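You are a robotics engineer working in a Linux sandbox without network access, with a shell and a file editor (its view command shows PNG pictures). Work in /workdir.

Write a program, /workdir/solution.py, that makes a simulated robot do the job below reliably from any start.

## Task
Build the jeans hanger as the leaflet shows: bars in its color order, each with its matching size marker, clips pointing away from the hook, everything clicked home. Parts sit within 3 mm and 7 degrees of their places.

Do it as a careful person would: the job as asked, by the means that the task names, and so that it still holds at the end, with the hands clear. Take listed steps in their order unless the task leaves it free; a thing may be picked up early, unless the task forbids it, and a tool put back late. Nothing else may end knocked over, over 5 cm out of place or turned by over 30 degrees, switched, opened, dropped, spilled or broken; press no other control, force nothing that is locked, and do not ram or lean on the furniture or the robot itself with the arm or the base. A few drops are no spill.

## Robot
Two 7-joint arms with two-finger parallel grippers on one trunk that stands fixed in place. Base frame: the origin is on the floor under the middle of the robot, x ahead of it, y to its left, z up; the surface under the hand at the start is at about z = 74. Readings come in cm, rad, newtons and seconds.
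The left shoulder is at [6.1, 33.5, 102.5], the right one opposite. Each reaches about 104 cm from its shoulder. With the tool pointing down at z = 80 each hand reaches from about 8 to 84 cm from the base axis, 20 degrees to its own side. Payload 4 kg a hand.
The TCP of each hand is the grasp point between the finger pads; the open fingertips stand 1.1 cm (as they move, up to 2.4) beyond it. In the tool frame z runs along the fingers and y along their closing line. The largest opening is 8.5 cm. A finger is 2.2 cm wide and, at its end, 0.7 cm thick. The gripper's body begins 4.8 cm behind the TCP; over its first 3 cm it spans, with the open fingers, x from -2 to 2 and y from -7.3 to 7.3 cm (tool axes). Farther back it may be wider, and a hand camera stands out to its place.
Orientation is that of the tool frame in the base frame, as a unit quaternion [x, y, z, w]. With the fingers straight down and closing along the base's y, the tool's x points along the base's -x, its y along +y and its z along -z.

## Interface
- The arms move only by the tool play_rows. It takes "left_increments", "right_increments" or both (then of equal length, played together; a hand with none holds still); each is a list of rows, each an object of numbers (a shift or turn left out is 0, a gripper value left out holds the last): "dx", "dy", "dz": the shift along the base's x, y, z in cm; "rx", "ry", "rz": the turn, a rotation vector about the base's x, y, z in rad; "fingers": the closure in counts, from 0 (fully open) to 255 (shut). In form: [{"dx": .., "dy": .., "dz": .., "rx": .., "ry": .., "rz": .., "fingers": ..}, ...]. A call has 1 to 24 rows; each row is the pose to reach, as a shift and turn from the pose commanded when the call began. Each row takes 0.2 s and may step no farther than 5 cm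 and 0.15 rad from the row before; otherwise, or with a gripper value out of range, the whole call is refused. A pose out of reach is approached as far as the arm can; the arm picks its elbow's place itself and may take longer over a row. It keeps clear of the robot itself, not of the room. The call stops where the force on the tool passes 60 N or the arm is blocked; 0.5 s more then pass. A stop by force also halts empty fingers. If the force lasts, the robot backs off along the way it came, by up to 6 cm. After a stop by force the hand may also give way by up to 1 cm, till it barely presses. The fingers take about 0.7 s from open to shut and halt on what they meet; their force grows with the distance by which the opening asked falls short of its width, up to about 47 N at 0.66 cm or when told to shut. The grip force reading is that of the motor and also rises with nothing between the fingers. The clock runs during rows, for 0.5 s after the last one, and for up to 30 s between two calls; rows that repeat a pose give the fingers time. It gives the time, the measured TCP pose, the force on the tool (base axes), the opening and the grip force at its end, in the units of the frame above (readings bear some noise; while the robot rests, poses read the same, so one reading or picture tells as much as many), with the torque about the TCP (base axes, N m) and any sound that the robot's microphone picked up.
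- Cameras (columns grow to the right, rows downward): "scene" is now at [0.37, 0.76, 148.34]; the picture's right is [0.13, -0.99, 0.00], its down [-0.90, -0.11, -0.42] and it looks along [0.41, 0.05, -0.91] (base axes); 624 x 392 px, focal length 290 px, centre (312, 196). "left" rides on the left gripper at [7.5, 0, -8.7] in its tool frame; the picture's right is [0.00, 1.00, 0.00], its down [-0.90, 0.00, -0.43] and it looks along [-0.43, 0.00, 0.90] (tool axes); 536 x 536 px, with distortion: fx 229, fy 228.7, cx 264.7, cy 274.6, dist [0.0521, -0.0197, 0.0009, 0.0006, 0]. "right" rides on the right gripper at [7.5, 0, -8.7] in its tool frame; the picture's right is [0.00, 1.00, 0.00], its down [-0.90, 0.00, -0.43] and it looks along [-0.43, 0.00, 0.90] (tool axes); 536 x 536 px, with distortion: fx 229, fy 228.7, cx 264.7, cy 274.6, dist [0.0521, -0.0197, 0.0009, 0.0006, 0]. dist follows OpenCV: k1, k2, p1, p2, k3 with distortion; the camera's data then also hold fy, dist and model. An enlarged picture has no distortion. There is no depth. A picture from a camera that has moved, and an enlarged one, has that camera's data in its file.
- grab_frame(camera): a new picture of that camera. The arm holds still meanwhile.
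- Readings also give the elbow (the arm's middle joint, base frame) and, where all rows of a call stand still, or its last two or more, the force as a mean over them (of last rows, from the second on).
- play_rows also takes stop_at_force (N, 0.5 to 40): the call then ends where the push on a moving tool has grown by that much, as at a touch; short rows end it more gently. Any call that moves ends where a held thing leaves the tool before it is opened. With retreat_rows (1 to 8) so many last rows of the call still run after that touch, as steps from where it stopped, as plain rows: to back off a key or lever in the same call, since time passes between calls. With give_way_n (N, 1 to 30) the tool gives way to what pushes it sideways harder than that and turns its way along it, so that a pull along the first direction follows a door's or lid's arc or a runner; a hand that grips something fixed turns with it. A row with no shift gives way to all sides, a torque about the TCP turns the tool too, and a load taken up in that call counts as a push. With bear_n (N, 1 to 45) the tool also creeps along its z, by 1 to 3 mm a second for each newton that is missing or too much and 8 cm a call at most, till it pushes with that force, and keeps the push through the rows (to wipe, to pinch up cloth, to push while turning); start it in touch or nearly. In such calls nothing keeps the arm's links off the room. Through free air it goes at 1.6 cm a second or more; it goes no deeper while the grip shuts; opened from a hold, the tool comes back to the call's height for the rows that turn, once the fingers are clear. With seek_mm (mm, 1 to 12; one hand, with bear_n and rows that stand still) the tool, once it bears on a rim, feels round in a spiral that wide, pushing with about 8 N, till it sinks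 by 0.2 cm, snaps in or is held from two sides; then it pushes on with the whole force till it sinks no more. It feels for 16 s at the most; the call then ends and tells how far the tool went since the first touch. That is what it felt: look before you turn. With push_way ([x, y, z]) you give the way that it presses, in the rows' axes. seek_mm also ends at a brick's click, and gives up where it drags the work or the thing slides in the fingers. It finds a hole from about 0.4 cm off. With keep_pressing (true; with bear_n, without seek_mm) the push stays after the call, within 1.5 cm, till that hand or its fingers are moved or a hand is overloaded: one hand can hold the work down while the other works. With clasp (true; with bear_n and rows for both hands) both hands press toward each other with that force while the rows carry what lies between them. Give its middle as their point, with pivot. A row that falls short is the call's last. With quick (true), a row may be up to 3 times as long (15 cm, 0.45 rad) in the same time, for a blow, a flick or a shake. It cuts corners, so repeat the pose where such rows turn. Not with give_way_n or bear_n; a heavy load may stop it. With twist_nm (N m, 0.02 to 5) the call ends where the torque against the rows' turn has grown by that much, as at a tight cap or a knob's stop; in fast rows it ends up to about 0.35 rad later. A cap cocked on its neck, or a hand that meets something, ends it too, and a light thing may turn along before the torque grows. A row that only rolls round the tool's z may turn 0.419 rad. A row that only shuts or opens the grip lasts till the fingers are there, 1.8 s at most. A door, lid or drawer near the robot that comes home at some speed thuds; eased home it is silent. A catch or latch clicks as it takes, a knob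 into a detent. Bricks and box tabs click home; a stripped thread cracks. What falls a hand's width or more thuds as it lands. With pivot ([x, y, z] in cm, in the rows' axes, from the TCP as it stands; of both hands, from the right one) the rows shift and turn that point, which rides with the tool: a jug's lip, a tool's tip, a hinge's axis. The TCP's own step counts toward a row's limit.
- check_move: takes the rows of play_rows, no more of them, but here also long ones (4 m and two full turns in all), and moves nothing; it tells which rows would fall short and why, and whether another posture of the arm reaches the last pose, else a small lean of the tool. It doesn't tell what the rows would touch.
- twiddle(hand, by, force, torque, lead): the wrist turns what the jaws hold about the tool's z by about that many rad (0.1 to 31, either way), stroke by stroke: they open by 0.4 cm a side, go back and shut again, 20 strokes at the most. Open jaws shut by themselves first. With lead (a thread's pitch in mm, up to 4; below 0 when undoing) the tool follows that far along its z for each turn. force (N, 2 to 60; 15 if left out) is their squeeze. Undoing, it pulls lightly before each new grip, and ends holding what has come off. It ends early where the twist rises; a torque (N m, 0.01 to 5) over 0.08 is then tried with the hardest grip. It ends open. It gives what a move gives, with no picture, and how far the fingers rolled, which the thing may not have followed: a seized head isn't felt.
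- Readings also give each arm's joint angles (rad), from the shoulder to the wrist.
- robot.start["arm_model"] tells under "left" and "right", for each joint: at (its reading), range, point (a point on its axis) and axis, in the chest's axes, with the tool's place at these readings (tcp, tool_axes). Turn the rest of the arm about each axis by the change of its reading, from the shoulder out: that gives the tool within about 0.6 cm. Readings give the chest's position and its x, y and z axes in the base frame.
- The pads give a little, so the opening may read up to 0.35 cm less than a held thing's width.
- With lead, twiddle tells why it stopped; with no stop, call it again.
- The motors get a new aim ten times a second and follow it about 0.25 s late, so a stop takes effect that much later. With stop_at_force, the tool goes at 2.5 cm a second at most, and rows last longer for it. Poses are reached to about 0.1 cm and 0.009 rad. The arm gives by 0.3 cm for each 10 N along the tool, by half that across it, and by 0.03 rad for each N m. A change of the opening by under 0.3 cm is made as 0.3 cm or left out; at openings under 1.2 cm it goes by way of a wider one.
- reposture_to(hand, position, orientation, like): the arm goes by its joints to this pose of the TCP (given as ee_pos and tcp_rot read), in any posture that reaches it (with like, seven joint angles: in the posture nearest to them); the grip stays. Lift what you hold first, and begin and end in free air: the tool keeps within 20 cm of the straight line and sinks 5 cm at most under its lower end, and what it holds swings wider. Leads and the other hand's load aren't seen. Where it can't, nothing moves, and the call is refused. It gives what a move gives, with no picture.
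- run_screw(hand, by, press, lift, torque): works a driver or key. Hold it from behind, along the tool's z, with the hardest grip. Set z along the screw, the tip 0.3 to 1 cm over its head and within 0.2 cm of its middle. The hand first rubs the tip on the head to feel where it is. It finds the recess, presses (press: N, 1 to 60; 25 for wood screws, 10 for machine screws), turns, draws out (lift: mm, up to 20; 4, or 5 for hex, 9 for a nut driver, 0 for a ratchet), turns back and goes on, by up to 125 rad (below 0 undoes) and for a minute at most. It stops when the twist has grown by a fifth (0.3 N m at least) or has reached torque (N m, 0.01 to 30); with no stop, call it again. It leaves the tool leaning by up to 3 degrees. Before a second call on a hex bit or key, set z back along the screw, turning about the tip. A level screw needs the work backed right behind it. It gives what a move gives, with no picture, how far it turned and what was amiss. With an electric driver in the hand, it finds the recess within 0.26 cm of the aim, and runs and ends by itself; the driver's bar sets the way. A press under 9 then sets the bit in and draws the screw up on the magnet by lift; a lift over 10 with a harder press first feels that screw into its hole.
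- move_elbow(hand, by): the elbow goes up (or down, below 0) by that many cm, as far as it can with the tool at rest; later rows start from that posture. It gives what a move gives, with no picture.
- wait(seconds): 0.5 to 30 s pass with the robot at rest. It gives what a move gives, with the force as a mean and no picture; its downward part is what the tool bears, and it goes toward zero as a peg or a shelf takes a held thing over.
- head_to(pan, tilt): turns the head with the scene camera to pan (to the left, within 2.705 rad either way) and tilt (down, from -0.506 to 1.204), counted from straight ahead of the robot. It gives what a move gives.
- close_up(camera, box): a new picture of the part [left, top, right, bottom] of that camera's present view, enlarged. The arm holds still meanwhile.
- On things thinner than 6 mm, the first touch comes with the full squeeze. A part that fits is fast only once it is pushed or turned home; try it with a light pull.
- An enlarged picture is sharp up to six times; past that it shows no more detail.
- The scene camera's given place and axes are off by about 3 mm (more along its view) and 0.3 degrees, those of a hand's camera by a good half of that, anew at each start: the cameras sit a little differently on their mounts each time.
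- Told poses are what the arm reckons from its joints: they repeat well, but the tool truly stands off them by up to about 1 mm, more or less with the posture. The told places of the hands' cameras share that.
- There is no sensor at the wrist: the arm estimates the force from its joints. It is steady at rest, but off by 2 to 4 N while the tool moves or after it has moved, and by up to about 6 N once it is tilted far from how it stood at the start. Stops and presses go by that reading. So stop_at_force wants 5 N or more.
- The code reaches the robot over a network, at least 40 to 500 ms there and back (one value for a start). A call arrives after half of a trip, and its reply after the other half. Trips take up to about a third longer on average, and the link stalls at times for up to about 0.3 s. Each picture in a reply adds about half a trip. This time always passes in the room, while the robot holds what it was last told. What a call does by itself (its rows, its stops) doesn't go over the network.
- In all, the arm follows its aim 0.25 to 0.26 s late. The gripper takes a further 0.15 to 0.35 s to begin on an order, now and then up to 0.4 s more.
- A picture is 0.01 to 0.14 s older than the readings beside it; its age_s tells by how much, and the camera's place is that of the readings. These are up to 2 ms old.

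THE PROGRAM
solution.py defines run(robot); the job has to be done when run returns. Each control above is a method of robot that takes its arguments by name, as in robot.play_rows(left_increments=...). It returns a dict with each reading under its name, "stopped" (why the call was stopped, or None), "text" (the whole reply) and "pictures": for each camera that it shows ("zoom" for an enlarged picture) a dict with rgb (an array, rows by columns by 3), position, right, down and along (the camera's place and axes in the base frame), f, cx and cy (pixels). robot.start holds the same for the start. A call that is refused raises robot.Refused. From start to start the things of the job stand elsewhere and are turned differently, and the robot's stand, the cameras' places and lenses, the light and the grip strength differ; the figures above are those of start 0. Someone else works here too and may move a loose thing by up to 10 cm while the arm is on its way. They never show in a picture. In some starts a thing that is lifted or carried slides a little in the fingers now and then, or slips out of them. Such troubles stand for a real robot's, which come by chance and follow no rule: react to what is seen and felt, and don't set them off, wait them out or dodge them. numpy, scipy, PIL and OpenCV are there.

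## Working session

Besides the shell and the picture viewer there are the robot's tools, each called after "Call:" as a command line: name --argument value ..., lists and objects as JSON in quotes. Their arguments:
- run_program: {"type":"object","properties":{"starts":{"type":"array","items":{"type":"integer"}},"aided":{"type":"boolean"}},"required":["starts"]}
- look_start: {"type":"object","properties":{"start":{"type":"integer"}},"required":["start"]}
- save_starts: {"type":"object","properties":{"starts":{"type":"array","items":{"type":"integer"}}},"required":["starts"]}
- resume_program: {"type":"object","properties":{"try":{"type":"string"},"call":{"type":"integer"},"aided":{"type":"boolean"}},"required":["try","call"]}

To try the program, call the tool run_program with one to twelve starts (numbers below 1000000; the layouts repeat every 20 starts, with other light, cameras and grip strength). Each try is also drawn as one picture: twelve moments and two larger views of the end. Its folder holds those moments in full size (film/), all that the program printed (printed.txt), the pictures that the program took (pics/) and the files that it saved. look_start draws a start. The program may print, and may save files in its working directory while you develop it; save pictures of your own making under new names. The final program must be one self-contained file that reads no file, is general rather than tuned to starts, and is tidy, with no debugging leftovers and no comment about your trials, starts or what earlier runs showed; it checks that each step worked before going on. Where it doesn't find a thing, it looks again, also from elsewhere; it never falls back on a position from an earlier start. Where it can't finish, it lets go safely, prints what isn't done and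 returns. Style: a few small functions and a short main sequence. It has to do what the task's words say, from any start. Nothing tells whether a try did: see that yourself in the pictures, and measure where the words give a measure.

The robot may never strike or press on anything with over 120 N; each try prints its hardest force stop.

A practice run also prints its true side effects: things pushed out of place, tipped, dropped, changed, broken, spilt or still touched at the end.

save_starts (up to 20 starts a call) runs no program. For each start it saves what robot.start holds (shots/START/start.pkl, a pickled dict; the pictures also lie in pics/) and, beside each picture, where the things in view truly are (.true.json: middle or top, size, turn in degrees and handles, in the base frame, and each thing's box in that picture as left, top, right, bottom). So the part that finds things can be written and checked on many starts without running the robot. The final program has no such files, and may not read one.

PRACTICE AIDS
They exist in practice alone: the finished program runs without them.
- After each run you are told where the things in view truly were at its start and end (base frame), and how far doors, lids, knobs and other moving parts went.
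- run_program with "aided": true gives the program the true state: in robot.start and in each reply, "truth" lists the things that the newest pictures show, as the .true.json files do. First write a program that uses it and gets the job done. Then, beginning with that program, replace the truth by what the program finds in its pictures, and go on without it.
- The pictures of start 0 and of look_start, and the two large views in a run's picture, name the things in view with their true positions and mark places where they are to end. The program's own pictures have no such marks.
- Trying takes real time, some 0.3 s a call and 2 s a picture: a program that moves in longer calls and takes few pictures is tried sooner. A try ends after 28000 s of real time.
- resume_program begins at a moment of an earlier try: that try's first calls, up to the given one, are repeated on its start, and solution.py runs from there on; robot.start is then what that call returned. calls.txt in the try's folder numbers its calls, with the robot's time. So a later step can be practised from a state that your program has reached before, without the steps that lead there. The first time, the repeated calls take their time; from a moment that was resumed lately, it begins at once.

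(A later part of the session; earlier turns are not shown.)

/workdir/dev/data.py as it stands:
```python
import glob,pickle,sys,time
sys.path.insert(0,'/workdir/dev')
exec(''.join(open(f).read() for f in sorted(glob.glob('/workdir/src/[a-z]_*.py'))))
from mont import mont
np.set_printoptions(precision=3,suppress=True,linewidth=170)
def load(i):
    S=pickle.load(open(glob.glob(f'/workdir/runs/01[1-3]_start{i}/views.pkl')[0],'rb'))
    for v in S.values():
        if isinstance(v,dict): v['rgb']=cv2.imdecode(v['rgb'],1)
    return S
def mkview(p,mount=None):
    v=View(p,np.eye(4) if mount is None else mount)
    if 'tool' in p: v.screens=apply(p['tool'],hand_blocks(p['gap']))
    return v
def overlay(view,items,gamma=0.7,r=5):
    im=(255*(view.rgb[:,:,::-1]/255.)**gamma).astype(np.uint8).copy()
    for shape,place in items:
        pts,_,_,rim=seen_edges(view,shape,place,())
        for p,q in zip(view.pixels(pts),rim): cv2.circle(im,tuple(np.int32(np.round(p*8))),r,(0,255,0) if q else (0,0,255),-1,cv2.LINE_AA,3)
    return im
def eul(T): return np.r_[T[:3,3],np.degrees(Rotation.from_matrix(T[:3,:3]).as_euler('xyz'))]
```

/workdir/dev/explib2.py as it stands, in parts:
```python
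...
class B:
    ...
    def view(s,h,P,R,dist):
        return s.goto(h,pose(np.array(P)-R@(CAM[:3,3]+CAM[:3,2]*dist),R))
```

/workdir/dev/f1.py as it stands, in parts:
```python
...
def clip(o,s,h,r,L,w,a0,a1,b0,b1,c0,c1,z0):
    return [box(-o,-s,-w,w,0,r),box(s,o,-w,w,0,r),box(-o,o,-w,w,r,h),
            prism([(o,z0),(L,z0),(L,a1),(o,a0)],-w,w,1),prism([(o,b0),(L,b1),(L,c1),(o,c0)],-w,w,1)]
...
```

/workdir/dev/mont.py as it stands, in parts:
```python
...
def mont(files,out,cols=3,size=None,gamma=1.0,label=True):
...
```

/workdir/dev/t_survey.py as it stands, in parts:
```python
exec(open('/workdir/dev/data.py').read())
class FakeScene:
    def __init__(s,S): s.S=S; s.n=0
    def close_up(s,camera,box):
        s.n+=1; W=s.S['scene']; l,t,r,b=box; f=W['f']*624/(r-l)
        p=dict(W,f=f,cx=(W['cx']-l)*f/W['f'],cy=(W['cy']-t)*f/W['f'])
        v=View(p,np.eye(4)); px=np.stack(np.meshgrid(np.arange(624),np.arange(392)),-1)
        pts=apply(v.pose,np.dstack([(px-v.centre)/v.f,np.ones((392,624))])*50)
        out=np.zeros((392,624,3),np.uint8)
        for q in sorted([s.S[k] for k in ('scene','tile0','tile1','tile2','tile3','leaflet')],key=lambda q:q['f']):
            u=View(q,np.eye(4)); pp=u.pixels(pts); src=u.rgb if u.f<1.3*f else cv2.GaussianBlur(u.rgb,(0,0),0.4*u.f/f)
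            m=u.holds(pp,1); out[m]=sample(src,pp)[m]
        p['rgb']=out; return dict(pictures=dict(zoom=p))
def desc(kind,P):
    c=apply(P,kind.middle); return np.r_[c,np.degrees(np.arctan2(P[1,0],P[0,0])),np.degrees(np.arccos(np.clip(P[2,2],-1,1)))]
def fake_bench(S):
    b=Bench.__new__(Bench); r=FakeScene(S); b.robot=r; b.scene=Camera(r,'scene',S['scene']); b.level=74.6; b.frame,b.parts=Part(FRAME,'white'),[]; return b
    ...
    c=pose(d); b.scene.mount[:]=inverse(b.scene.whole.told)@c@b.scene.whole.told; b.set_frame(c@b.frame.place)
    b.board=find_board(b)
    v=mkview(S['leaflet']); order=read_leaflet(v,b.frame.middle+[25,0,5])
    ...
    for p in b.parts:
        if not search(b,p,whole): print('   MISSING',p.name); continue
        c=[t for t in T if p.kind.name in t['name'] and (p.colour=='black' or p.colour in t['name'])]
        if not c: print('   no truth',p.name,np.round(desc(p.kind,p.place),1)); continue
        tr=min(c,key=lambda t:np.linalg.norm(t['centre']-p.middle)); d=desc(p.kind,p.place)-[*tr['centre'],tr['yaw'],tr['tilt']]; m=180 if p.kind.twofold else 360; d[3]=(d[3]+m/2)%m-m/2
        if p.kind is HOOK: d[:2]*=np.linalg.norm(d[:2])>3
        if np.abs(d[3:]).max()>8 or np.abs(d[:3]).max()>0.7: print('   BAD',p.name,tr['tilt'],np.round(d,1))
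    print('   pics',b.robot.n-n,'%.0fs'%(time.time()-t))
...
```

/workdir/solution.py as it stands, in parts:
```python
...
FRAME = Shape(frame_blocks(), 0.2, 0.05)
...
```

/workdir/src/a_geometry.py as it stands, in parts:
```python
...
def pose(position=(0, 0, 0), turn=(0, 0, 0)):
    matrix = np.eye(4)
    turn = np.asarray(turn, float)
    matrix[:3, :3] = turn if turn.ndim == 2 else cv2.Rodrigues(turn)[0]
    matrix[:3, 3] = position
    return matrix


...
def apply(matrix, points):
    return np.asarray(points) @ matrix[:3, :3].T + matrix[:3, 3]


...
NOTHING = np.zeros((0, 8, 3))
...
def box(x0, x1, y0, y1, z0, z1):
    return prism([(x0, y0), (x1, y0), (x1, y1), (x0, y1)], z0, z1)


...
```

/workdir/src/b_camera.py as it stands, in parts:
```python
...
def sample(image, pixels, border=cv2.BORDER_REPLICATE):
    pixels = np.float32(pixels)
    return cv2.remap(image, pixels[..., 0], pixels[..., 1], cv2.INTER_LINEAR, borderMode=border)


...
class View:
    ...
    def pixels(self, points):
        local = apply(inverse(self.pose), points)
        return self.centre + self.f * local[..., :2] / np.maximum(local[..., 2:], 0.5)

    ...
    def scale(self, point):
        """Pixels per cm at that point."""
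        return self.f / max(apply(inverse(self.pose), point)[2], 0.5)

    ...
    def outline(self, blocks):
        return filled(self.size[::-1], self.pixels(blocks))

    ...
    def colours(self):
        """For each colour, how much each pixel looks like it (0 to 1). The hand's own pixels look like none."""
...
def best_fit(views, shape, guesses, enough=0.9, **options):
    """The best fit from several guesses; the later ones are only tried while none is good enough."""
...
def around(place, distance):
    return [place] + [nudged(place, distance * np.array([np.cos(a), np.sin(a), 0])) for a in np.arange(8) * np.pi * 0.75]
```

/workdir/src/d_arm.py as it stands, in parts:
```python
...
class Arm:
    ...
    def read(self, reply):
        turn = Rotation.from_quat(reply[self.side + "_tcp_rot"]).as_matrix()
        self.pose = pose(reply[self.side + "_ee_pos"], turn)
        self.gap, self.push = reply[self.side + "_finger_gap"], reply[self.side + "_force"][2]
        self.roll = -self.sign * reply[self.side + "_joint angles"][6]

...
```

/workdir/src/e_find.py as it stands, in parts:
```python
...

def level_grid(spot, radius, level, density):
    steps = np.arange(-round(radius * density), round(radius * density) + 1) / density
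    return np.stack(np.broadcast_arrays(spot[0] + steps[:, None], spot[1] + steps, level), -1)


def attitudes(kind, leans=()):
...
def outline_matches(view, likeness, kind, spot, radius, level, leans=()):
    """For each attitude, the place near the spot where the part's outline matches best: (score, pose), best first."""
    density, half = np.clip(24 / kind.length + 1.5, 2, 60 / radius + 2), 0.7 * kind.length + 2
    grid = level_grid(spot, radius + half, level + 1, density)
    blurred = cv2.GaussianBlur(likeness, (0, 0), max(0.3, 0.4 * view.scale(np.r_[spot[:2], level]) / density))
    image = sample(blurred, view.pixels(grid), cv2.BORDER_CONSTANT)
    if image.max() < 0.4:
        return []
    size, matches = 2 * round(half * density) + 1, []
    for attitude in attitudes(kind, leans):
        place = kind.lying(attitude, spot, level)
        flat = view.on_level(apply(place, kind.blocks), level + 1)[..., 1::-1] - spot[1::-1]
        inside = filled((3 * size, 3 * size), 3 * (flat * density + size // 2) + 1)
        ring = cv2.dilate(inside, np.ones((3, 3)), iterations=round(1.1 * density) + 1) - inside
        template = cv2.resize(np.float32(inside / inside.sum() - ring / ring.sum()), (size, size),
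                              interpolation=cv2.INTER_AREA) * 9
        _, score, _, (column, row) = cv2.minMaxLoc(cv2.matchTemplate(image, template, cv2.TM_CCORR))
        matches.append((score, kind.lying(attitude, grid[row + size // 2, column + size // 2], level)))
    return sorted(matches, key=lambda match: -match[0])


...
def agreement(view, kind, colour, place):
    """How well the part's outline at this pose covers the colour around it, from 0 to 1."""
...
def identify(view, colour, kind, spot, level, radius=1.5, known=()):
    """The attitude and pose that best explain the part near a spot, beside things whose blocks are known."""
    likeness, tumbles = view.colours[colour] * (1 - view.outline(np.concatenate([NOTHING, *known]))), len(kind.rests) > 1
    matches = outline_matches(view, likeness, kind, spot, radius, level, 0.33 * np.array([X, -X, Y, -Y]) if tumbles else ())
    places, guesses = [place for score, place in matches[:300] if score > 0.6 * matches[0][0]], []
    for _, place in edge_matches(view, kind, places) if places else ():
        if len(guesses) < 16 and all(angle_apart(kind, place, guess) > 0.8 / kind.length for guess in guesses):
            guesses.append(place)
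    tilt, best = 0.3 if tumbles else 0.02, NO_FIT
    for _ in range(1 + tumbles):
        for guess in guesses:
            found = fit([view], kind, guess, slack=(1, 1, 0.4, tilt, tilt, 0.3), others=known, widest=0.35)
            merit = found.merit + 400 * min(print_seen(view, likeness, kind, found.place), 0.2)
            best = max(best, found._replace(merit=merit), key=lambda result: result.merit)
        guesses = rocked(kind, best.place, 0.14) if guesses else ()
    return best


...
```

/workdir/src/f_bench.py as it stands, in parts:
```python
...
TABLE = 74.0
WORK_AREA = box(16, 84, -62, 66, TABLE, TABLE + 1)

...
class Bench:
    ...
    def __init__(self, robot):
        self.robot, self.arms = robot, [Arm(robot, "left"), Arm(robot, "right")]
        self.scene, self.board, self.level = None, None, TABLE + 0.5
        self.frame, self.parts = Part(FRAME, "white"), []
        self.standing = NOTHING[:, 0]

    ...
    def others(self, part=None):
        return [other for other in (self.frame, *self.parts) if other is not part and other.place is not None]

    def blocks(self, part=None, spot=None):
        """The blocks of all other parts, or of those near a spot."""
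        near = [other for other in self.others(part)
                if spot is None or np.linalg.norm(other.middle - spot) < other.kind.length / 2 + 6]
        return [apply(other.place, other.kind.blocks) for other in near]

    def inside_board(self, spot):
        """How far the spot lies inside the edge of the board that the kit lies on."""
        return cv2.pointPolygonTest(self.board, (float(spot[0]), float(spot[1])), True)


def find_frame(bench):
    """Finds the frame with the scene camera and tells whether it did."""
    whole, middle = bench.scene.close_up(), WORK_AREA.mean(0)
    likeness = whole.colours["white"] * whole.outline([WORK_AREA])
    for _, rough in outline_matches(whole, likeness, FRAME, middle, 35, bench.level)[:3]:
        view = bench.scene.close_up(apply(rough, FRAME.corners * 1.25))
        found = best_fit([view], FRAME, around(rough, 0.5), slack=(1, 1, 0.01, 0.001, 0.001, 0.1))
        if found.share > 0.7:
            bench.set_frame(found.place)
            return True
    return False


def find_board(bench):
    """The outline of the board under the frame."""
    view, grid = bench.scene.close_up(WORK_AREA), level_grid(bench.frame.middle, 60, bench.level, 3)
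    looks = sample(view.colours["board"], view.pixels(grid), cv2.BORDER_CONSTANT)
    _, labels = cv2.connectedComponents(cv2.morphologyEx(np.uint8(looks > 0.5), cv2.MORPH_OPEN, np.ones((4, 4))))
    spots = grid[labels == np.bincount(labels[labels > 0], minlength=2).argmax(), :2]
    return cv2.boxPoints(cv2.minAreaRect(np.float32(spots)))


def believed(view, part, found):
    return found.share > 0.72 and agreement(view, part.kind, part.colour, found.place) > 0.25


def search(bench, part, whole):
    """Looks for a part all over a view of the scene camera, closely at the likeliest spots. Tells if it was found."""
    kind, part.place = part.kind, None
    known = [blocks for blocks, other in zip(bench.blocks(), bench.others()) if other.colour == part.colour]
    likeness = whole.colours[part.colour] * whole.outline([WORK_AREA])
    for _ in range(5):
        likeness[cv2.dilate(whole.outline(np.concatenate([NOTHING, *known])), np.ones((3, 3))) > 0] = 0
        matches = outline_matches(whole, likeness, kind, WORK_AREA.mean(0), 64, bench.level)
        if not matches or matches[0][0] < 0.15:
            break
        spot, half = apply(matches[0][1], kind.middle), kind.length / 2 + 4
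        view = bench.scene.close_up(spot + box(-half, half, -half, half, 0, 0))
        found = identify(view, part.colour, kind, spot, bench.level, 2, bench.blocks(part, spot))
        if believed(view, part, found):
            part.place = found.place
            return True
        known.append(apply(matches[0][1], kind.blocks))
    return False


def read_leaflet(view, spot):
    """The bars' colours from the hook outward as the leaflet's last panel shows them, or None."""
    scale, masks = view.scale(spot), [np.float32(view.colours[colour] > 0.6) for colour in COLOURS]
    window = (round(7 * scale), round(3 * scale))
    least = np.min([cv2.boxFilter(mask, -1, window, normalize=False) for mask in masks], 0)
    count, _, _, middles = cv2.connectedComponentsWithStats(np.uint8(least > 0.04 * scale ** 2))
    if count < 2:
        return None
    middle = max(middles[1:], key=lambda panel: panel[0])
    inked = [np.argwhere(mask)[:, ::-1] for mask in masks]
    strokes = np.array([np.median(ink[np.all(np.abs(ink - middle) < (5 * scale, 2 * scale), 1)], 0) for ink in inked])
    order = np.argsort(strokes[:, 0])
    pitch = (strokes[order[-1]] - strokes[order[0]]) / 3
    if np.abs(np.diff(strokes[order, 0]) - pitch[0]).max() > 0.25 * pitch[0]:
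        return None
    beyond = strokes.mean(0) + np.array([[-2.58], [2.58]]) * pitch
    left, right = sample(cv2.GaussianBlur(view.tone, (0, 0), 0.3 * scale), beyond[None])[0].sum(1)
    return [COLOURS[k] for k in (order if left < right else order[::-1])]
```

View /tmp/m.png

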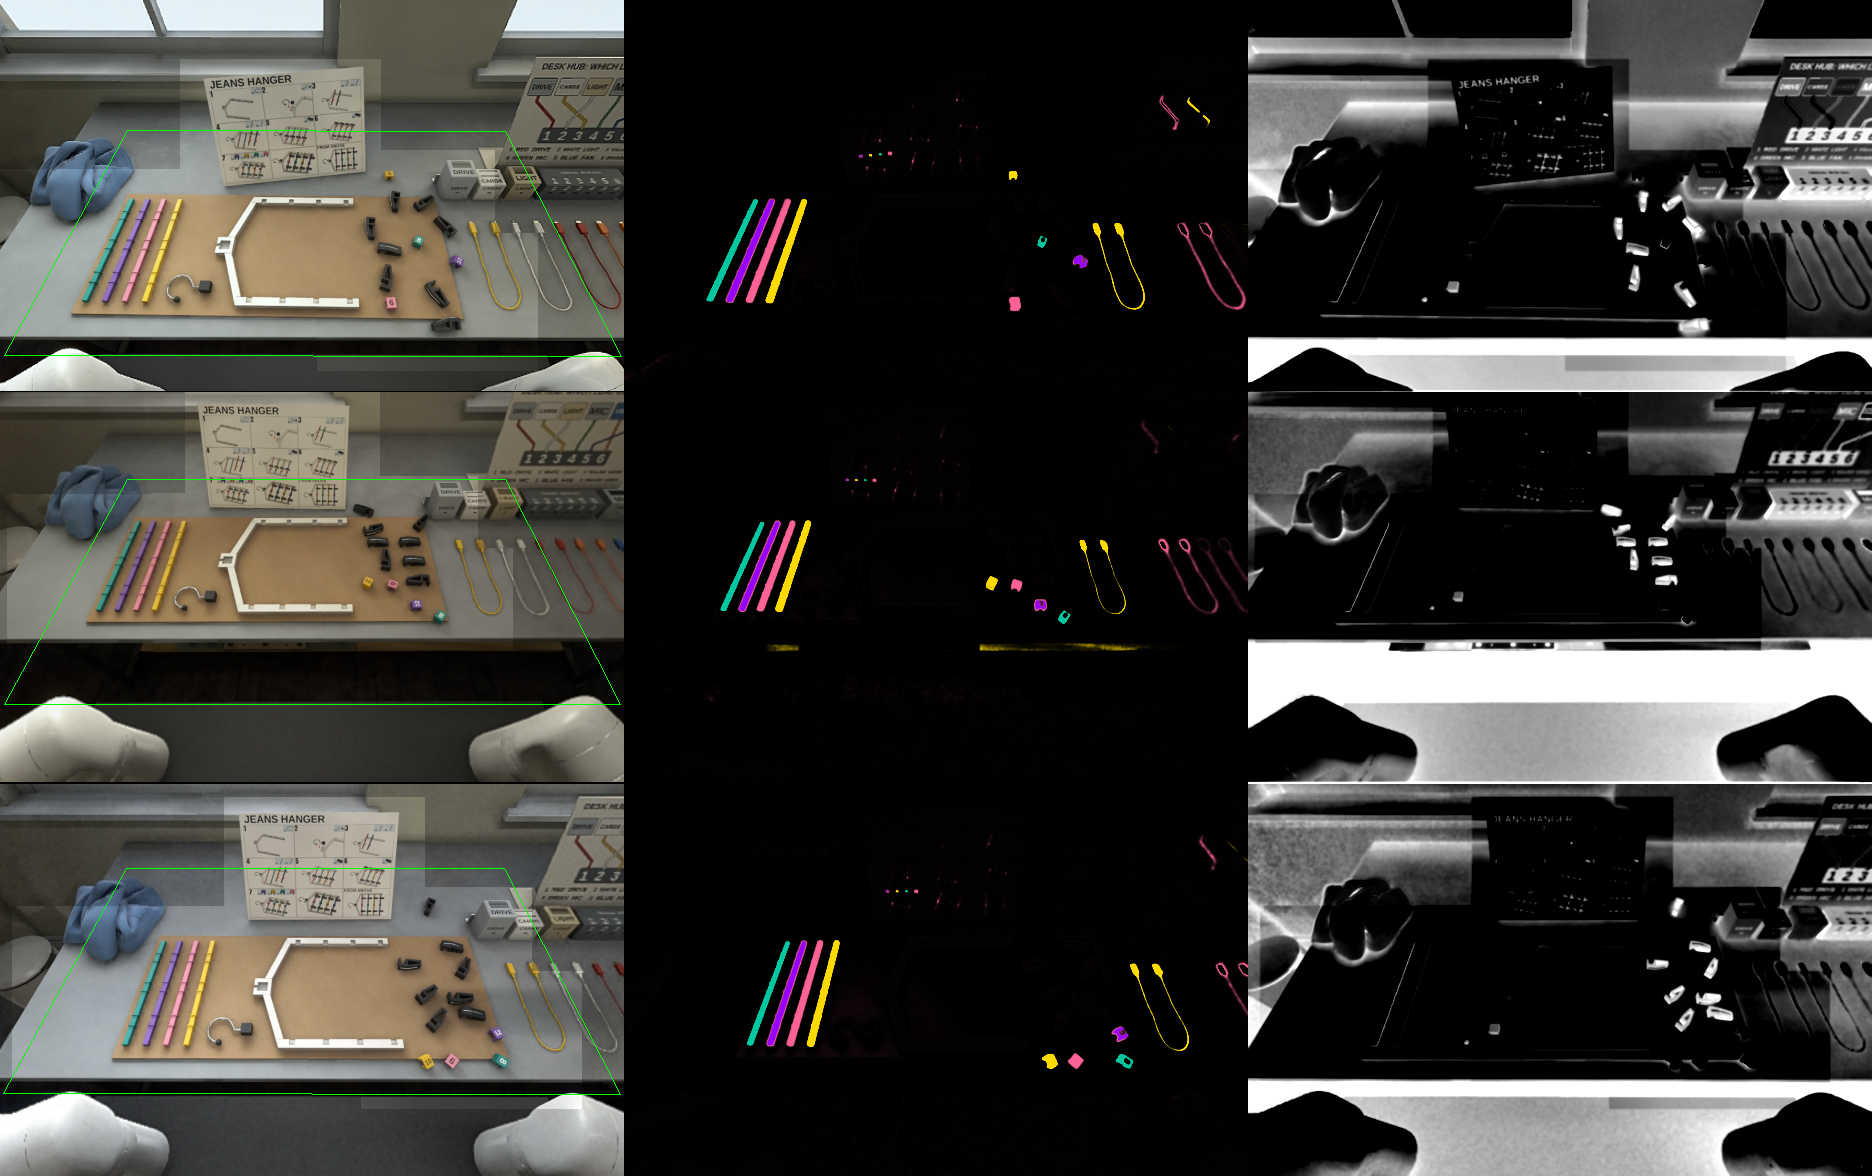

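```bash
cd /workdir; python3 - <<'E'
s=open('src/e_find.py').read()
s=s.replace('''def level_grid(spot, radius, level, density):
    steps = np.arange(-round(radius * density), round(radius * density) + 1) / density
    return np.stack(np.broadcast_arrays(spot[0] + steps[:, None], spot[1] + steps, level), -1)
''','''def level_grid(spot, radius, level, density):
    """Points on a level around a spot; the radius may differ along x and y."""
    xs, ys = (np.arange(-count, count + 1) / density for count in np.round(np.ones(2) * radius * density))
    return np.stack(np.broadcast_arrays(spot[0] + xs[:, None], spot[1] + ys, level), -1)
''').replace("60 / radius + 2), 0.7","60 / np.max(radius) + 2), 0.7").replace("level_grid(spot, radius + half,","level_grid(spot, np.add(radius, half),")
s=s.replace('''    tilt, best = 0.3 if tumbles else 0.02, NO_FIT
''','''    near = view.f < 150 * view.scale(spot) / 3
    tilt, best = 0.3 if tumbles else 0.02 if near else 0.002, NO_FIT
''').replace("slack=(1, 1, 0.4, tilt, tilt, 0.3), others=known","slack=(1, 1, 0.3 if near else 0.02, tilt, tilt, 0.3), others=known")
s=s.replace("near = view.f < 150 * view.scale(spot) / 3","near = np.linalg.norm(view.pose[:3, 3] - spot) < 45")
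open('src/e_find.py','w').write(s)
s=open('src/f_bench.py').read()
s=s.replace("WORK_AREA = box(16, 84, -62, 66, TABLE, TABLE + 1)","WORK_MIDDLE, WORK_REACH = np.array([50, 5, TABLE]), np.array([32, 58])\nWORK_AREA = level_grid(WORK_MIDDLE, WORK_REACH, TABLE, 0.5)")
s=s.replace('''    whole, middle = bench.scene.close_up(), WORK_AREA.mean(0)
    likeness = whole.colours["white"] * whole.outline([WORK_AREA])
    for _, rough in outline_matches(whole, likeness, FRAME, middle, 35, bench.level)[:3]:''','''    whole = bench.scene.close_up()
    for _, rough in outline_matches(whole, whole.colours["white"], FRAME, WORK_MIDDLE, 28, bench.level)[:3]:''')
s=s.replace('''    _, labels = cv2.connectedComponents(cv2.morphologyEx(np.uint8(looks > 0.5), cv2.MORPH_OPEN, np.ones((4, 4))))
''','''    patches = cv2.morphologyEx(np.uint8(looks > 0.5), cv2.MORPH_OPEN, np.ones((4, 4)))
    _, labels = cv2.connectedComponents(cv2.morphologyEx(patches, cv2.MORPH_CLOSE, np.ones((5, 21))))
''')
s=s.replace("likeness = whole.colours[part.colour] * whole.outline([WORK_AREA])","likeness = whole.colours[part.colour].copy()").replace("kind, WORK_AREA.mean(0), 64, bench.level)","kind, WORK_MIDDLE, WORK_REACH, bench.level)")
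s=s.replace("        if believed(view, part, found):\n            part.place","        note(part.name, 'search', matches[0][0], spot, found.share, agreement(view, kind, part.colour, found.place))\n        if believed(view, part, found):\n            part.place")
open('src/f_bench.py','w').write(s)
s=open('dev/t_survey.py').read()
s=s.replace("class FakeScene","LOG=[]\ndef note(*a): LOG.append(a)\nclass FakeScene").replace("        if not search(b,p,whole): print('   MISSING',p.name); continue","""        LOG.clear(); ok=search(b,p,whole)
        if len(LOG)>1 or not ok or LOG[-1][4]<0.8 or LOG[-1][5]<0.35: print('  ',p.name,' | '.join('%.2f %s %.2f %.2f'%(l[2],np.round(l[3][:2]),l[4],l[5]) for l in LOG))
        if not ok: print('   MISSING',p.name); continue""").replace("print('   no truth',p.name,np.round(desc(p.kind,p.place),1)); ","")
open('dev/t_survey.py','w').write(s)
E
export OMP_NUM_THREADS=1; (python3 dev/t_survey.py 0 1 2 3 > /tmp/a.txt 2>&1 &  python3 dev/t_survey.py 10 11 12 13 > /tmp/b.txt 2>&1; wait); cat /tmp/a.txt /tmp/b.txt
```

```text
0 True [-0.1 -0.2 -0. ] [-16.3 -40.3  17.   45. ] piteyepu 0.8s
   yellow bar 0.59 [45. 35.] 0.65 0.74 | 0.23 [ 42. -44.] 0.23 0.16 | 0.23 [ 42. -50.] 0.20 0.19
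   MISSING yellow bar
   purple bar 0.60 [45. 44.] 0.80 0.71
   pink marker 0.67 [ 30. -18.] 0.61 0.50 | 0.24 [79. 12.] 0.58 0.23 | 0.20 [57. 44.] 0.33 0.10 | 0.20 [53. 44.] 0.46 -0.03 | 0.18 [49. 44.] 0.51 0.09
   MISSING pink marker
   yellow marker 0.66 [ 51. -50.] 0.52 0.41 | 0.63 [ 51. -44.] 0.42 0.37 | 0.63 [ 27. -11.] 0.94 0.85
   black clip 0.45 [21. 62.] 0.59 0.09 | 0.45 [ 51. -38.] 0.83 0.49
   black hook 0.43 [ 20. -53.] 0.27 0.16 | 0.43 [25. 62.] 0.27 0.28 | 0.41 [20. 63.] 0.27 0.03 | 0.41 [20. 61.] 0.28 0.03 | 0.47 [18. 58.] 0.25 0.11
   MISSING black hook
   pics 30 39s
1 True [-0.4 -0.6  0. ] [-16.3 -39.7  16.7  46.7] piteyepu 0.8s
   teal bar 0.67 [50. 49.] 0.80 0.80
   yellow bar 0.56 [50. 35.] 0.67 0.88 | 0.23 [ 47. -43.] 0.22 0.17 | 0.22 [ 47. -49.] 0.23 0.19
   MISSING yellow bar
   purple bar 0.60 [50. 44.] 0.78 0.77
   BAD pink marker 26 [-0.3  0.2  0.7 -4.4 -8.3]
   BAD teal marker 20 [-0.4  0.6  0.7 -1.7 -1.2]
   yellow marker 0.65 [ 55. -49.] 0.52 0.29 | 0.64 [ 32. -13.] 0.84 0.86
   black hook 0.40 [ 27. -53.] 0.14 0.19 | 0.41 [ 18. -52.] 0.29 0.29 | 0.44 [ 18. -53.] 0.27 0.29 | 0.45 [ 22. -51.] 0.20 0.15 | 0.41 [ 21. -51.] 0.17 0.15
   MISSING black hook
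   pics 24 30s
2 True [-0.7 -0.2 -0. ] [-16.3 -40.   16.7  47. ] piteyepu 1.4s
   pink bar 0.53 [55. 35.] 0.75 0.80
   yellow bar 0.65 [55. 30.] 0.68 0.91 | 0.19 [ 52. -49.] 0.18 0.15 | 0.16 [ 30. -34.] 0.16 0.01
   MISSING yellow bar
   black hook 0.42 [18. 62.] 0.10 0.16 | 0.37 [33. 34.] 0.10 0.14 | 0.36 [ 29. -52.] 0.12 0.20 | 0.40 [ 20. -53.] 0.10 0.06 | 0.41 [ 22. -53.] 0.08 0.29
   MISSING black hook
   pics 23 28s
3 True [-0.1  0.1 -0. ] [-16.8 -40.2  17.2  47. ] piteyepu 0.8s
   pink bar 0.53 [41. 44.] 0.80 0.84
   teal bar 0.65 [41. 53.] 0.79 0.80
   yellow bar 0.59 [41. 40.] 0.62 0.91 | 0.23 [ 37. -45.] 0.20 0.17 | 0.22 [ 37. -39.] 0.22 0.18
   MISSING yellow bar
   purple bar 0.68 [41. 49.] 0.80 0.76
   yellow marker 0.65 [ 45. -45.] 0.34 0.37 | 0.65 [ 64. -20.] 0.68 0.58 | 0.63 [28. 40.] 0.52 0.26 | 0.65 [32. 40.] 0.51 0.23 | 0.62 [35. 40.] 0.46 0.17
   MISSING yellow marker
   black clip 0.47 [18. 49.] 0.59 0.20 | 0.47 [ 46. -32.] 0.94 0.58
   black clip 0.47 [18. 49.] 0.59 0.20 | 0.47 [ 22. -26.] 0.66 0.42 | 0.44 [ 39. -16.] 0.93 0.60
   black clip 0.47 [18. 49.] 0.59 0.20 | 0.47 [ 22. -26.] 0.66 0.42 | 0.43 [18. 56.] 0.53 0.19 | 0.41 [ 18. -49.] 0.54 0.18 | 0.37 [ 18. -42.] 0.51 0.03
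   MISSING black clip
   black hook 0.45 [ 20. -50.] 0.30 0.28 | 0.44 [19. 62.] 0.21 0.14 | 0.48 [20. 55.] 0.31 0.22 | 0.43 [20. 47.] 0.37 0.36 | 0.44 [21. 48.] 0.29 0.37
   MISSING black hook
   pics 34 49s
10 True [-0.3 -0.8 -0. ] [-16.7 -40.1  17.1  46.8] piteyepu 1.5s
   pink bar 0.54 [50. 44.] 0.77 0.86
   teal bar 0.61 [50. 53.] 0.73 0.77
   yellow bar 0.51 [50. 40.] 0.56 0.92 | 0.21 [ 47. -39.] 0.20 0.15 | 0.19 [ 47. -45.] 0.20 0.16
   MISSING yellow bar
   purple bar 0.64 [50. 49.] 0.76 0.77
   pink marker 0.66 [ 43. -19.] 0.72 0.54 | 0.23 [81. 23.] 0.62 0.22 | 0.21 [63. 49.] 0.33 0.00 | 0.19 [37. 49.] 0.43 0.01 | 0.18 [ 37. -25.] 0.94 0.13
   MISSING pink marker
   yellow marker 0.70 [ 43. -12.] 0.79 0.88
   black hook 0.38 [28. 63.] 0.23 0.16 | 0.38 [ 22. -53.] 0.20 0.16 | 0.43 [ 18. -51.] 0.31 0.17 | 0.44 [ 20. -52.] 0.22 0.14 | 0.39 [ 18. -49.] 0.13 0.27
   MISSING black hook
   pics 27 35s
11 True [-0.2 -0.2 -0. ] [-16.8 -40.6  17.2  46.9] piteyepu 1.5s
   pink bar 0.53 [45. 45.] 0.79 0.87
   teal bar 0.64 [50. 53.] 0.74 0.78
   yellow bar 0.55 [50. 40.] 0.66 0.92 | 0.20 [ 47. -40.] 0.22 0.15 | 0.18 [ 47. -45.] 0.19 0.17
   MISSING yellow bar
   purple bar 0.61 [50. 49.] 0.73 0.76
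   pink marker 0.66 [32.  7.] 0.68 0.61 | 0.23 [82. 19.] 0.59 0.23 | 0.18 [63. 49.] 0.31 0.04 | 0.17 [37. 49.] 0.37 -0.02
   MISSING pink marker
   yellow marker 0.66 [ 62. -15.] 0.65 0.63 | 0.64 [37. 40.] 0.39 0.40 | 0.64 [41. 40.] 0.49 0.06 | 0.63 [45. 40.] 0.30 0.10 | 0.64 [49. 40.] 0.42 0.37
   MISSING yellow marker
   black hook 0.40 [28. 63.] 0.18 0.20 | 0.38 [28. 59.] 0.22 0.24 | 0.46 [26. 62.] 0.18 0.19 | 0.40 [18. 63.] 0.06 0.00 | 0.42 [18. 62.] 0.04 0.00
   MISSING black hook
   pics 30 39s
12 True [ 0.  -0.5  0. ] [-16.6 -39.8  16.8  45.2] piteyepu 1.4s
   yellow bar 0.55 [45. 40.] 0.72 0.89 | 0.22 [ 42. -39.] 0.22 0.15 | 0.20 [ 42. -44.] 0.18 0.16
   MISSING yellow bar
   pink marker 0.66 [ 35. -16.] 0.70 0.53 | 0.24 [75. 22.] 0.62 0.23 | 0.18 [57. 49.] 0.44 0.02 | 0.16 [32. 48.] 0.37 0.02
   MISSING pink marker
   yellow marker 0.65 [33. 40.] 0.49 0.08 | 0.65 [36. 40.] 0.52 0.07 | 0.64 [40. 40.] 0.46 0.36 | 0.64 [ 50. -44.] 0.40 0.37 | 0.64 [43. 40.] 0.53 0.30
   MISSING yellow marker
   black hook 0.43 [ 20. -53.] 0.37 0.18 | 0.43 [24. 61.] 0.29 0.19 | 0.44 [21. 63.] 0.29 0.04 | 0.44 [18. 60.] 0.16 0.07 | 0.44 [20. 61.] 0.31 0.13
   MISSING black hook
   pics 30 37s
13 True [ 0.8 -0.1 -0. ] [-16.5 -40.2  16.9  47. ] piteyepu 0.9s
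   pink bar 0.60 [40. 34.] 0.78 0.85
   teal bar 0.63 [40. 44.] 0.76 0.77
   yellow bar 0.63 [40. 30.] 0.62 0.91 | 0.22 [ 37. -49.] 0.20 0.16
   MISSING yellow bar
   purple bar 0.70 [40. 39.] 0.78 0.76
   pink marker 0.63 [ 23. -28.] 0.73 0.78
   BAD pink marker 20 [ -0.3   0.3   0.8 -24.9  75.9]
   black clip 0.53 [ 18. -49.] 0.69 0.25 | 0.52 [ 47. -23.] 0.97 0.66
   black clip 0.53 [ 18. -49.] 0.69 0.25 | 0.52 [ 38. -26.] 0.81 0.70
   black clip 0.53 [ 18. -49.] 0.69 0.25 | 0.51 [ 32. -27.] 0.96 0.70
   black clip 0.53 [ 18. -49.] 0.69 0.25 | 0.47 [18. 48.] 0.66 0.23 | 0.46 [ 66. -32.] 0.80 0.64
   black hook 0.44 [19. 62.] 0.16 0.33 | 0.46 [18. 59.] 0.33 0.33 | 0.45 [21. 52.] 0.24 0.19 | 0.43 [19. 52.] 0.36 0.25 | 0.47 [20. 46.] 0.26 0.35
   MISSING black hook
   pics 27 39s
```

```bash
cd /workdir; python3 - <<'E'
s=open('src/e_find.py').read()
s=s.replace('''    image = sample(blurred, view.pixels(grid), cv2.BORDER_CONSTANT)
''','''    image = cv2.morphologyEx(sample(blurred, view.pixels(grid), cv2.BORDER_CONSTANT), cv2.MORPH_TOPHAT,
                             np.ones((round(6 * density), round(6 * density))))
''').replace("0.3 if near else 0.02, tilt","0.3 if near else 0.06, tilt")
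open('src/e_find.py','w').write(s)
s=open('src/f_bench.py').read()
a=s.index('def believed'); b=s.index('def read_leaflet')
s=s[:a]+'''def examine(bench, part, view, spot, radius):
    """The part's pose near a spot in a view, and how far that can be trusted: above 1 it is likely, 2 is the most."""
    found = identify(view, part.colour, part.kind, spot, bench.ground(spot), radius, bench.blocks(part, spot))
    return found.place, found.share and found.share + agreement(view, part.kind, part.colour, found.place)


def search(bench, part, whole):
    """Looks for a part all over a view of the scene camera, closely at the likeliest spots. Tells if it was found."""
    kind, part.place, best = part.kind, None, (1, None)
    known = [blocks for blocks, other in zip(bench.blocks(), bench.others()) if other.colour == part.colour]
    likeness = whole.colours[part.colour].copy()
    for _ in range(5):
        likeness[cv2.dilate(whole.outline(np.concatenate([NOTHING, *known])), np.ones((3, 3))) > 0] = 0
        matches = outline_matches(whole, likeness, kind, WORK_MIDDLE, WORK_REACH, bench.level)
        if not matches or matches[0][0] < 0.2 or best[0] > 1.25:
            break
        spot, half = apply(matches[0][1], kind.middle), kind.length / 2 + 4
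        place, trust = examine(bench, part, bench.scene.close_up(spot + box(-half, half, -half, half, 0, 0)), spot, 2)
        note(part.name, 'search', matches[0][0], spot, trust)
        best = max(best, (trust, place), key=lambda result: result[0])
        known.append(apply(matches[0][1], kind.blocks))
    part.place = best[1]
    return part.place is not None


'''+s[b:]
s=s.replace('''(float(spot[0]), float(spot[1])), True)
''','''(float(spot[0]), float(spot[1])), True)

    def ground(self, spot):
        """About how high a part at this spot rests."""
        return np.interp(self.inside_board(spot), (-1.5, 1.5), (TABLE, self.level))
''')
open('src/f_bench.py','w').write(s)
s=open('dev/t_survey.py').read()
s=s.replace("if len(LOG)>1 or not ok or LOG[-1][4]<0.8 or LOG[-1][5]<0.35: print('  ',p.name,' | '.join('%.2f %s %.2f %.2f'%(l[2],np.round(l[3][:2]),l[4],l[5]) for l in LOG))","if not ok or max(l[4] for l in LOG)<1.2 or sorted([0]+[l[4] for l in LOG])[-2]>0.9: print('  ',p.name,' | '.join('%.2f %s %.2f'%(l[2],np.round(l[3][:2]),l[4]) for l in LOG))").replace("np.abs(d[3:]).max()>8 or np.abs(d[:3]).max()>0.7","np.abs(d[3:]).max()>12 or np.abs(d[:3]).max()>0.8")
open('dev/t_survey.py','w').write(s)
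E
export OMP_NUM_THREADS=1; (python3 dev/t_survey.py 0 1 2 3 4 5 6 7 8 9 > /tmp/a.txt 2>&1 &  python3 dev/t_survey.py 10 11 12 13 14 15 16 17 18 19 > /tmp/b.txt 2>&1; wait); cat /tmp/a.txt /tmp/b.txt
```

```text
0 True [-0.1 -0.2 -0. ] [-16.3 -40.3  17.   45. ] piteyepu 0.9s
   pink marker 0.67 [ 30. -18.] 1.17 | 0.24 [79. 12.] 0.80
   BAD pink marker 0 [-0.6  0.4  0.4 -4.4 70.4]
   black hook 0.52 [ 25. -52.] 0.39 | 0.52 [ 22. -51.] 0.43 | 0.54 [ 20. -51.] 0.42 | 0.51 [23. 61.] 0.49 | 0.49 [ 20. -47.] 0.36
   MISSING black hook
   pics 33 49s
1 True [-0.4 -0.6  0. ] [-16.3 -39.7  16.7  46.7] piteyepu 0.9s
   yellow marker 0.65 [ 55. -49.] 1.24 | 0.64 [ 32. -13.] 1.76
   black hook 0.55 [ 24. -51.] 0.45 | 0.53 [ 24. -45.] -0.05 | 0.51 [ 23. -38.] 0.40 | 0.48 [18. 57.] 0.32 | 0.48 [27. 63.] 0.31
   MISSING black hook
   pics 22 31s
2 True [-0.7 -0.2 -0. ] [-16.3 -40.   16.7  47. ] piteyepu 1.5s
   black hook 0.54 [19. 58.] 0.41 | 0.53 [ 26. -52.] 0.49 | 0.51 [ 23. -50.] 0.11 | 0.50 [22. 60.] 0.06 | 0.50 [25. 62.] 0.14
   MISSING black hook
   pics 21 30s
3 True [-0.1  0.1 -0. ] [-16.8 -40.2  17.2  47. ] piteyepu 0.9s
   black clip 0.57 [ 21. -26.] 1.05 | 0.56 [ 46. -12.] 1.48
   black clip 0.57 [ 21. -26.] 1.05 | 0.55 [ 54. -20.] 1.58
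   black clip 0.57 [ 21. -26.] 1.05 | 0.50 [ 53. -28.] 1.58
   black clip 0.57 [ 21. -26.] 1.05 | 0.50 [ 32. -15.] 1.51
   black clip 0.57 [ 21. -26.] 1.05 | 0.49 [ 28. -26.] 1.59
   black clip 0.57 [ 21. -26.] 1.05 | 0.47 [18. 49.] 0.78 | 0.47 [ 46. -32.] 1.53
   black clip 0.57 [ 21. -26.] 1.05 | 0.47 [18. 49.] 0.78 | 0.44 [ 39. -16.] 1.53
   black clip 0.57 [ 21. -26.] 1.05 | 0.47 [18. 49.] 0.78 | 0.43 [18. 56.] 0.71 | 0.41 [ 18. -49.] 0.52 | 0.37 [18. 44.] 0.68
   BAD black clip 72 [-0.3 -1.4  1.8 76.6 14.5]
   black hook 0.45 [ 20. -50.] 0.59 | 0.44 [19. 62.] 0.29 | 0.48 [20. 55.] 0.39 | 0.43 [20. 47.] 0.64 | 0.48 [19. 41.] 0.49
   MISSING black hook
   pics 35 57s
4 True [-0.3  0.6 -0. ] [-16.3 -40.   17.3  46.7] None 0.9s
   black hook 0.45 [ 18. -53.] 0.67 | 0.44 [18. 57.] 0.37 | 0.51 [20. 55.] 0.64 | 0.43 [19. 44.] 0.58 | 0.49 [19. 40.] 0.50
   MISSING black hook
   pics 23 33s
5 True [-0.5  0.1 -0. ] [-16.7 -40.   17.   47. ] piteyepu 0.9s
   pink marker 0.70 [ 26. -22.] 0.97 | 0.23 [76. 16.] 0.68
   MISSING pink marker
   black hook 0.55 [18. 58.] -0.06 | 0.50 [ 19. -53.] 0.53 | 0.54 [ 18. -48.] 0.41 | 0.50 [ 19. -51.] 0.52 | 0.45 [21. 55.] 0.45
   MISSING black hook
   pics 24 33s
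6 True [0.2 0.3 0. ] [-16.6 -40.1  16.8  46.8] piteyepu 0.9s
   black hook 0.54 [ 24. -51.] -0.06 | 0.52 [18. 58.] 0.08 | 0.48 [ 19. -52.] 0.38 | 0.57 [ 20. -49.] 0.39 | 0.51 [ 18. -50.] 0.40
   MISSING black hook
   pics 21 28s
Traceback (most recent call last):
  File "/workdir/dev/t_survey.py", line 23, in <module>
    ok=find_frame(b); d=np.array(T[0]['centre'])-b.frame.middle
                                                 ^^^^^^^^^^^^^^
  File "<string>", line 635, in middle
  File "<string>", line 27, in apply
TypeError: 'NoneType' object is not subscriptable
10 True [-0.3 -0.8 -0. ] [-16.7 -40.1  17.1  46.8] piteyepu 1.5s
   BAD pink marker 0 [ 0.2 -0.2 -0.1  0.6 87.2]
   black hook 0.54 [18. 58.] -0.18 | 0.50 [21. 63.] 0.06 | 0.49 [20. 59.] 0.16 | 0.48 [27. 63.] 0.40 | 0.44 [ 24. -51.] -0.19
   MISSING black hook
   pics 21 29s
11 True [-0.2 -0.2 -0. ] [-16.8 -40.6  17.2  46.9] piteyepu 1.5s
   BAD pink marker 18 [ -0.3   0.1   0.1 -63.8  67.7]
   black hook 0.54 [18. 58.] -0.18 | 0.50 [21. 63.] 0.11 | 0.50 [20. 59.] -0.01 | 0.46 [28. 63.] 0.37 | 0.43 [21. 62.] 0.12
   MISSING black hook
   pics 21 30s
12 True [ 0.  -0.5  0. ] [-16.6 -39.8  16.8  45.2] piteyepu 1.5s
   pink marker 0.66 [ 35. -16.] 1.19 | 0.24 [75. 22.] 0.85
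   BAD pink marker 0 [ 0.3  0.  -0.1  0.8 86.8]
   black hook 0.52 [ 20. -53.] 0.49 | 0.55 [ 22. -50.] 0.46 | 0.57 [ 20. -51.] 0.43 | 0.52 [18. 58.] 0.24 | 0.47 [ 20. -47.] 0.47
   MISSING black hook
   pics 32 49s
13 True [ 0.8 -0.1 -0. ] [-16.5 -40.2  16.9  47. ] piteyepu 0.9s
   BAD pink marker 20 [ -0.2   0.1   0.3 -27.2  75.2]
   black clip 0.53 [ 18. -49.] 0.91 | 0.52 [ 47. -23.] 1.63
   black clip 0.53 [ 18. -49.] 0.91 | 0.52 [ 38. -26.] 1.52
   black clip 0.53 [ 18. -49.] 0.91 | 0.51 [ 32. -27.] 1.66
   black clip 0.53 [ 18. -49.] 0.91 | 0.47 [18. 48.] 0.86 | 0.46 [ 66. -32.] 1.43
   black hook 0.44 [19. 62.] 0.39 | 0.46 [18. 59.] 0.69 | 0.45 [21. 52.] 0.57 | 0.43 [19. 44.] 0.56 | 0.52 [19. 40.] 0.42
   MISSING black hook
   pics 26 40s
14 True [-0.3  0.9  0. ] [-16.5 -40.2  17.1  46.5] piteyepu 0.9s
   black hook 0.47 [ 21. -51.] 0.68 | 0.47 [ 18. -50.] 0.69 | 0.45 [ 20. -43.] 0.63 | 0.44 [19. 62.] 0.50 | 0.46 [18. 59.] 0.42
   MISSING black hook
   pics 27 40s
15 True [-0.2  0.3  0. ] [-16.3 -40.   16.7  46.7] piteyepu 0.9s
   BAD pink marker 0 [ 0.1 -0.  -0.1 -1.8 86.6]
   black hook 0.56 [ 23. -51.] 0.42 | 0.55 [ 23. -45.] 0.45 | 0.54 [ 23. -38.] 0.63 | 0.52 [18. 57.] 0.06 | 0.49 [19. 59.] 0.26
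   MISSING black hook
   pics 27 39s
16 True [0.2 0.3 0. ] [-16.3 -39.7  16.3  46.7] piteyepu 1.5s
   BAD pink marker 0 [-0.1  0.3  0.  14.1 92.7]
   black hook 0.53 [18. 57.] 0.37 | 0.50 [21. 57.] 0.11 | 0.48 [ 29. -53.] 0.38 | 0.52 [ 24. -52.] 0.41 | 0.45 [ 28. -49.] 0.40
   MISSING black hook
   pics 21 28s
17 True [-0.1 -0.1 -0. ] [-16.3 -40.   16.7  47. ] piteyepu 0.8s
   yellow marker 0.68 [ 39. -21.] 1.17 | 0.62 [ 55. -49.] 0.89
   black clip 0.41 [ 32. -14.] 1.08 | 0.39 [ 23. -53.] 0.85 | 0.43 [ 18. -51.] 0.54 | 0.39 [ 23. -51.] 0.93 | 0.42 [ 23. -49.] 0.94
   black clip 0.39 [ 23. -53.] 0.85 | 0.43 [ 18. -51.] 0.54 | 0.39 [ 23. -51.] 0.93 | 0.42 [ 23. -49.] 0.94 | 0.50 [ 18. -48.] 0.63
   MISSING black clip
   black hook 0.51 [ 24. -51.] 0.34 | 0.47 [ 18. -52.] 0.35 | 0.56 [ 18. -47.] 0.34 | 0.46 [ 22. -46.] 0.32 | 0.47 [ 18. -49.] 0.33
   MISSING black hook
   pics 30 39s
18 True [-0.5 -0.2  0. ] [-16.3 -39.7  16.7  46.7] piteyepu 0.7s
   yellow marker 0.71 [ 32. -12.] 1.13 | 0.63 [ 50. -45.] 0.90 | 0.60 [ 50. -39.] 1.01
   black clip 0.46 [21. 63.] 0.65 | 0.46 [ 22. -53.] 0.82 | 0.47 [ 20. -50.] 0.75 | 0.36 [23. 63.] 0.66 | 0.47 [18. 60.] 0.56
   MISSING black clip
   black hook 0.55 [18. 58.] 0.06 | 0.48 [ 21. -50.] 0.31 | 0.52 [ 21. -44.] 0.36 | 0.51 [ 25. -39.] 0.41 | 0.47 [ 25. -42.] 0.42
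   MISSING black hook
   pics 33 47s
Traceback (most recent call last):
  File "/workdir/dev/t_survey.py", line 23, in <module>
    ok=find_frame(b); d=np.array(T[0]['centre'])-b.frame.middle
                                                 ^^^^^^^^^^^^^^
  File "<string>", line 635, in middle
  File "<string>", line 27, in apply
TypeError: 'NoneType' object is not subscriptable
```

```bash
cd /workdir; python3 - <<'E'
s=open('src/f_bench.py').read()
a=s.index('def find_board'); b=s.index('def examine')
s=s[:a]+'''def largest_patch(view, colour, level):
    """The outline on a level of the largest patch of a colour in the work area, bridging the things on it."""
    grid = level_grid(WORK_MIDDLE, WORK_REACH + 4, level, 3)
    looks = sample(view.colours[colour], view.pixels(grid), cv2.BORDER_CONSTANT)
    patches = cv2.morphologyEx(np.uint8(looks > 0.5), cv2.MORPH_OPEN, np.ones((3, 3)))
    _, labels = cv2.connectedComponents(cv2.morphologyEx(patches, cv2.MORPH_CLOSE, np.ones((3, 21))))
    return cv2.convexHull(np.float32(grid[labels == np.bincount(labels[labels > 0], minlength=2).argmax(), :2]))[:, 0]


def find_surfaces(bench):
    view = bench.scene.close_up(WORK_AREA)
    bench.board = cv2.boxPoints(cv2.minAreaRect(largest_patch(view, "board", bench.level)))
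    bench.table = np.insert(largest_patch(view, "white", TABLE), 2, TABLE, axis=1)


'''+s[b:]
s=s.replace("likeness = whole.colours[part.colour].copy()","likeness = whole.colours[part.colour] * whole.outline([bench.table])").replace("self.scene, self.board, self.level = None, None, TABLE + 0.5","self.scene, self.table, self.board, self.level = None, None, None, TABLE + 0.5")
open('src/f_bench.py','w').write(s)
s=open('dev/t_survey.py').read()
s=s.replace("b.board=find_board(b)","find_surfaces(b)")
open('dev/t_survey.py','w').write(s)
E
cat > /tmp/v.py <<'E'
__name__='x'
exec(open('/workdir/dev/t_survey.py').read())
ims=[]
for i in (7,19,3):
    S=load(i); b=fake_bench(S); whole=b.scene.close_up()
    M=outline_matches(whole, whole.colours["white"], FRAME, WORK_MIDDLE, 28, b.level)
    print(S['truth'][0]['centre'],[(round(s,2),np.round(desc(FRAME,p),1)) for s,p in M[:3]])
    view=b.scene.close_up(apply(M[0][1], FRAME.corners * 1.25))
    found = best_fit([view], FRAME, around(M[0][1], 0.5), slack=(1, 1, 0.01, 0.001, 0.001, 0.1)); print(found.share,desc(FRAME,found.place))
    ims.append(overlay(view,[(FRAME,found.place)]))
    find_surfaces(b); im=whole.rgb[:,:,::-1].copy(); cv2.polylines(im,[np.int32(whole.pixels(b.table)),np.int32(whole.pixels(np.insert(b.board,2,74.6,axis=1)))],True,(0,255,0)); ims.append(im)
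S=load(4); v=mkview(S['leaflet']); c=v.colours; ims.append(v.rgb[:,:,::-1])
ims.append(np.uint8(np.clip(sum(c[k][...,None]*np.array(b) for k,b in dict(pink=(150,100,255),teal=(160,200,0),yellow=(0,220,255),purple=(255,0,150)).items()),0,255)))
ims.append(load(17)['tile2']['rgb'][:,:,::-1])
mont(ims,'/tmp/m.png',3)
E
python3 /tmp/v.py
```

```text
[50.1, -0.6, 75.4] [(0.4, array([ 51.4,  -0.9,  75.4, -88.9,   0. ])), (0.37, array([ 51.4,  -0.9,  75.4, -91.5,   0. ])), (0.3, array([ 51.4,  -0.9,  75.4, -86.3,   0. ]))]
0.640745501285347 [ 51.25   -1.199  75.42  -90.319   0.457]
[40.1, 9.3, 75.4] [(0.4, array([ 40.4,  10. ,  75.4, -88.9,   0. ])), (0.39, array([ 40.4,  10. ,  75.4, -91.5,   0. ])), (0.32, array([ 40. ,  10. ,  75.4, -86.3,   0. ]))]
0.5542857142857143 [ 40.344  10.031  75.402 -89.733   0.034]
[40.2, 9.2, 75.4] [(0.44, array([ 40.4,   9.1,  75.4, -91.5,   0. ])), (0.41, array([ 40.4,   9.1,  75.4, -88.9,   0. ])), (0.34, array([ 40.9,   9.1,  75.4, -94.2,   0. ]))]
0.9136507936507936 [ 40.299   9.136  75.41  -90.701   0.146]
```

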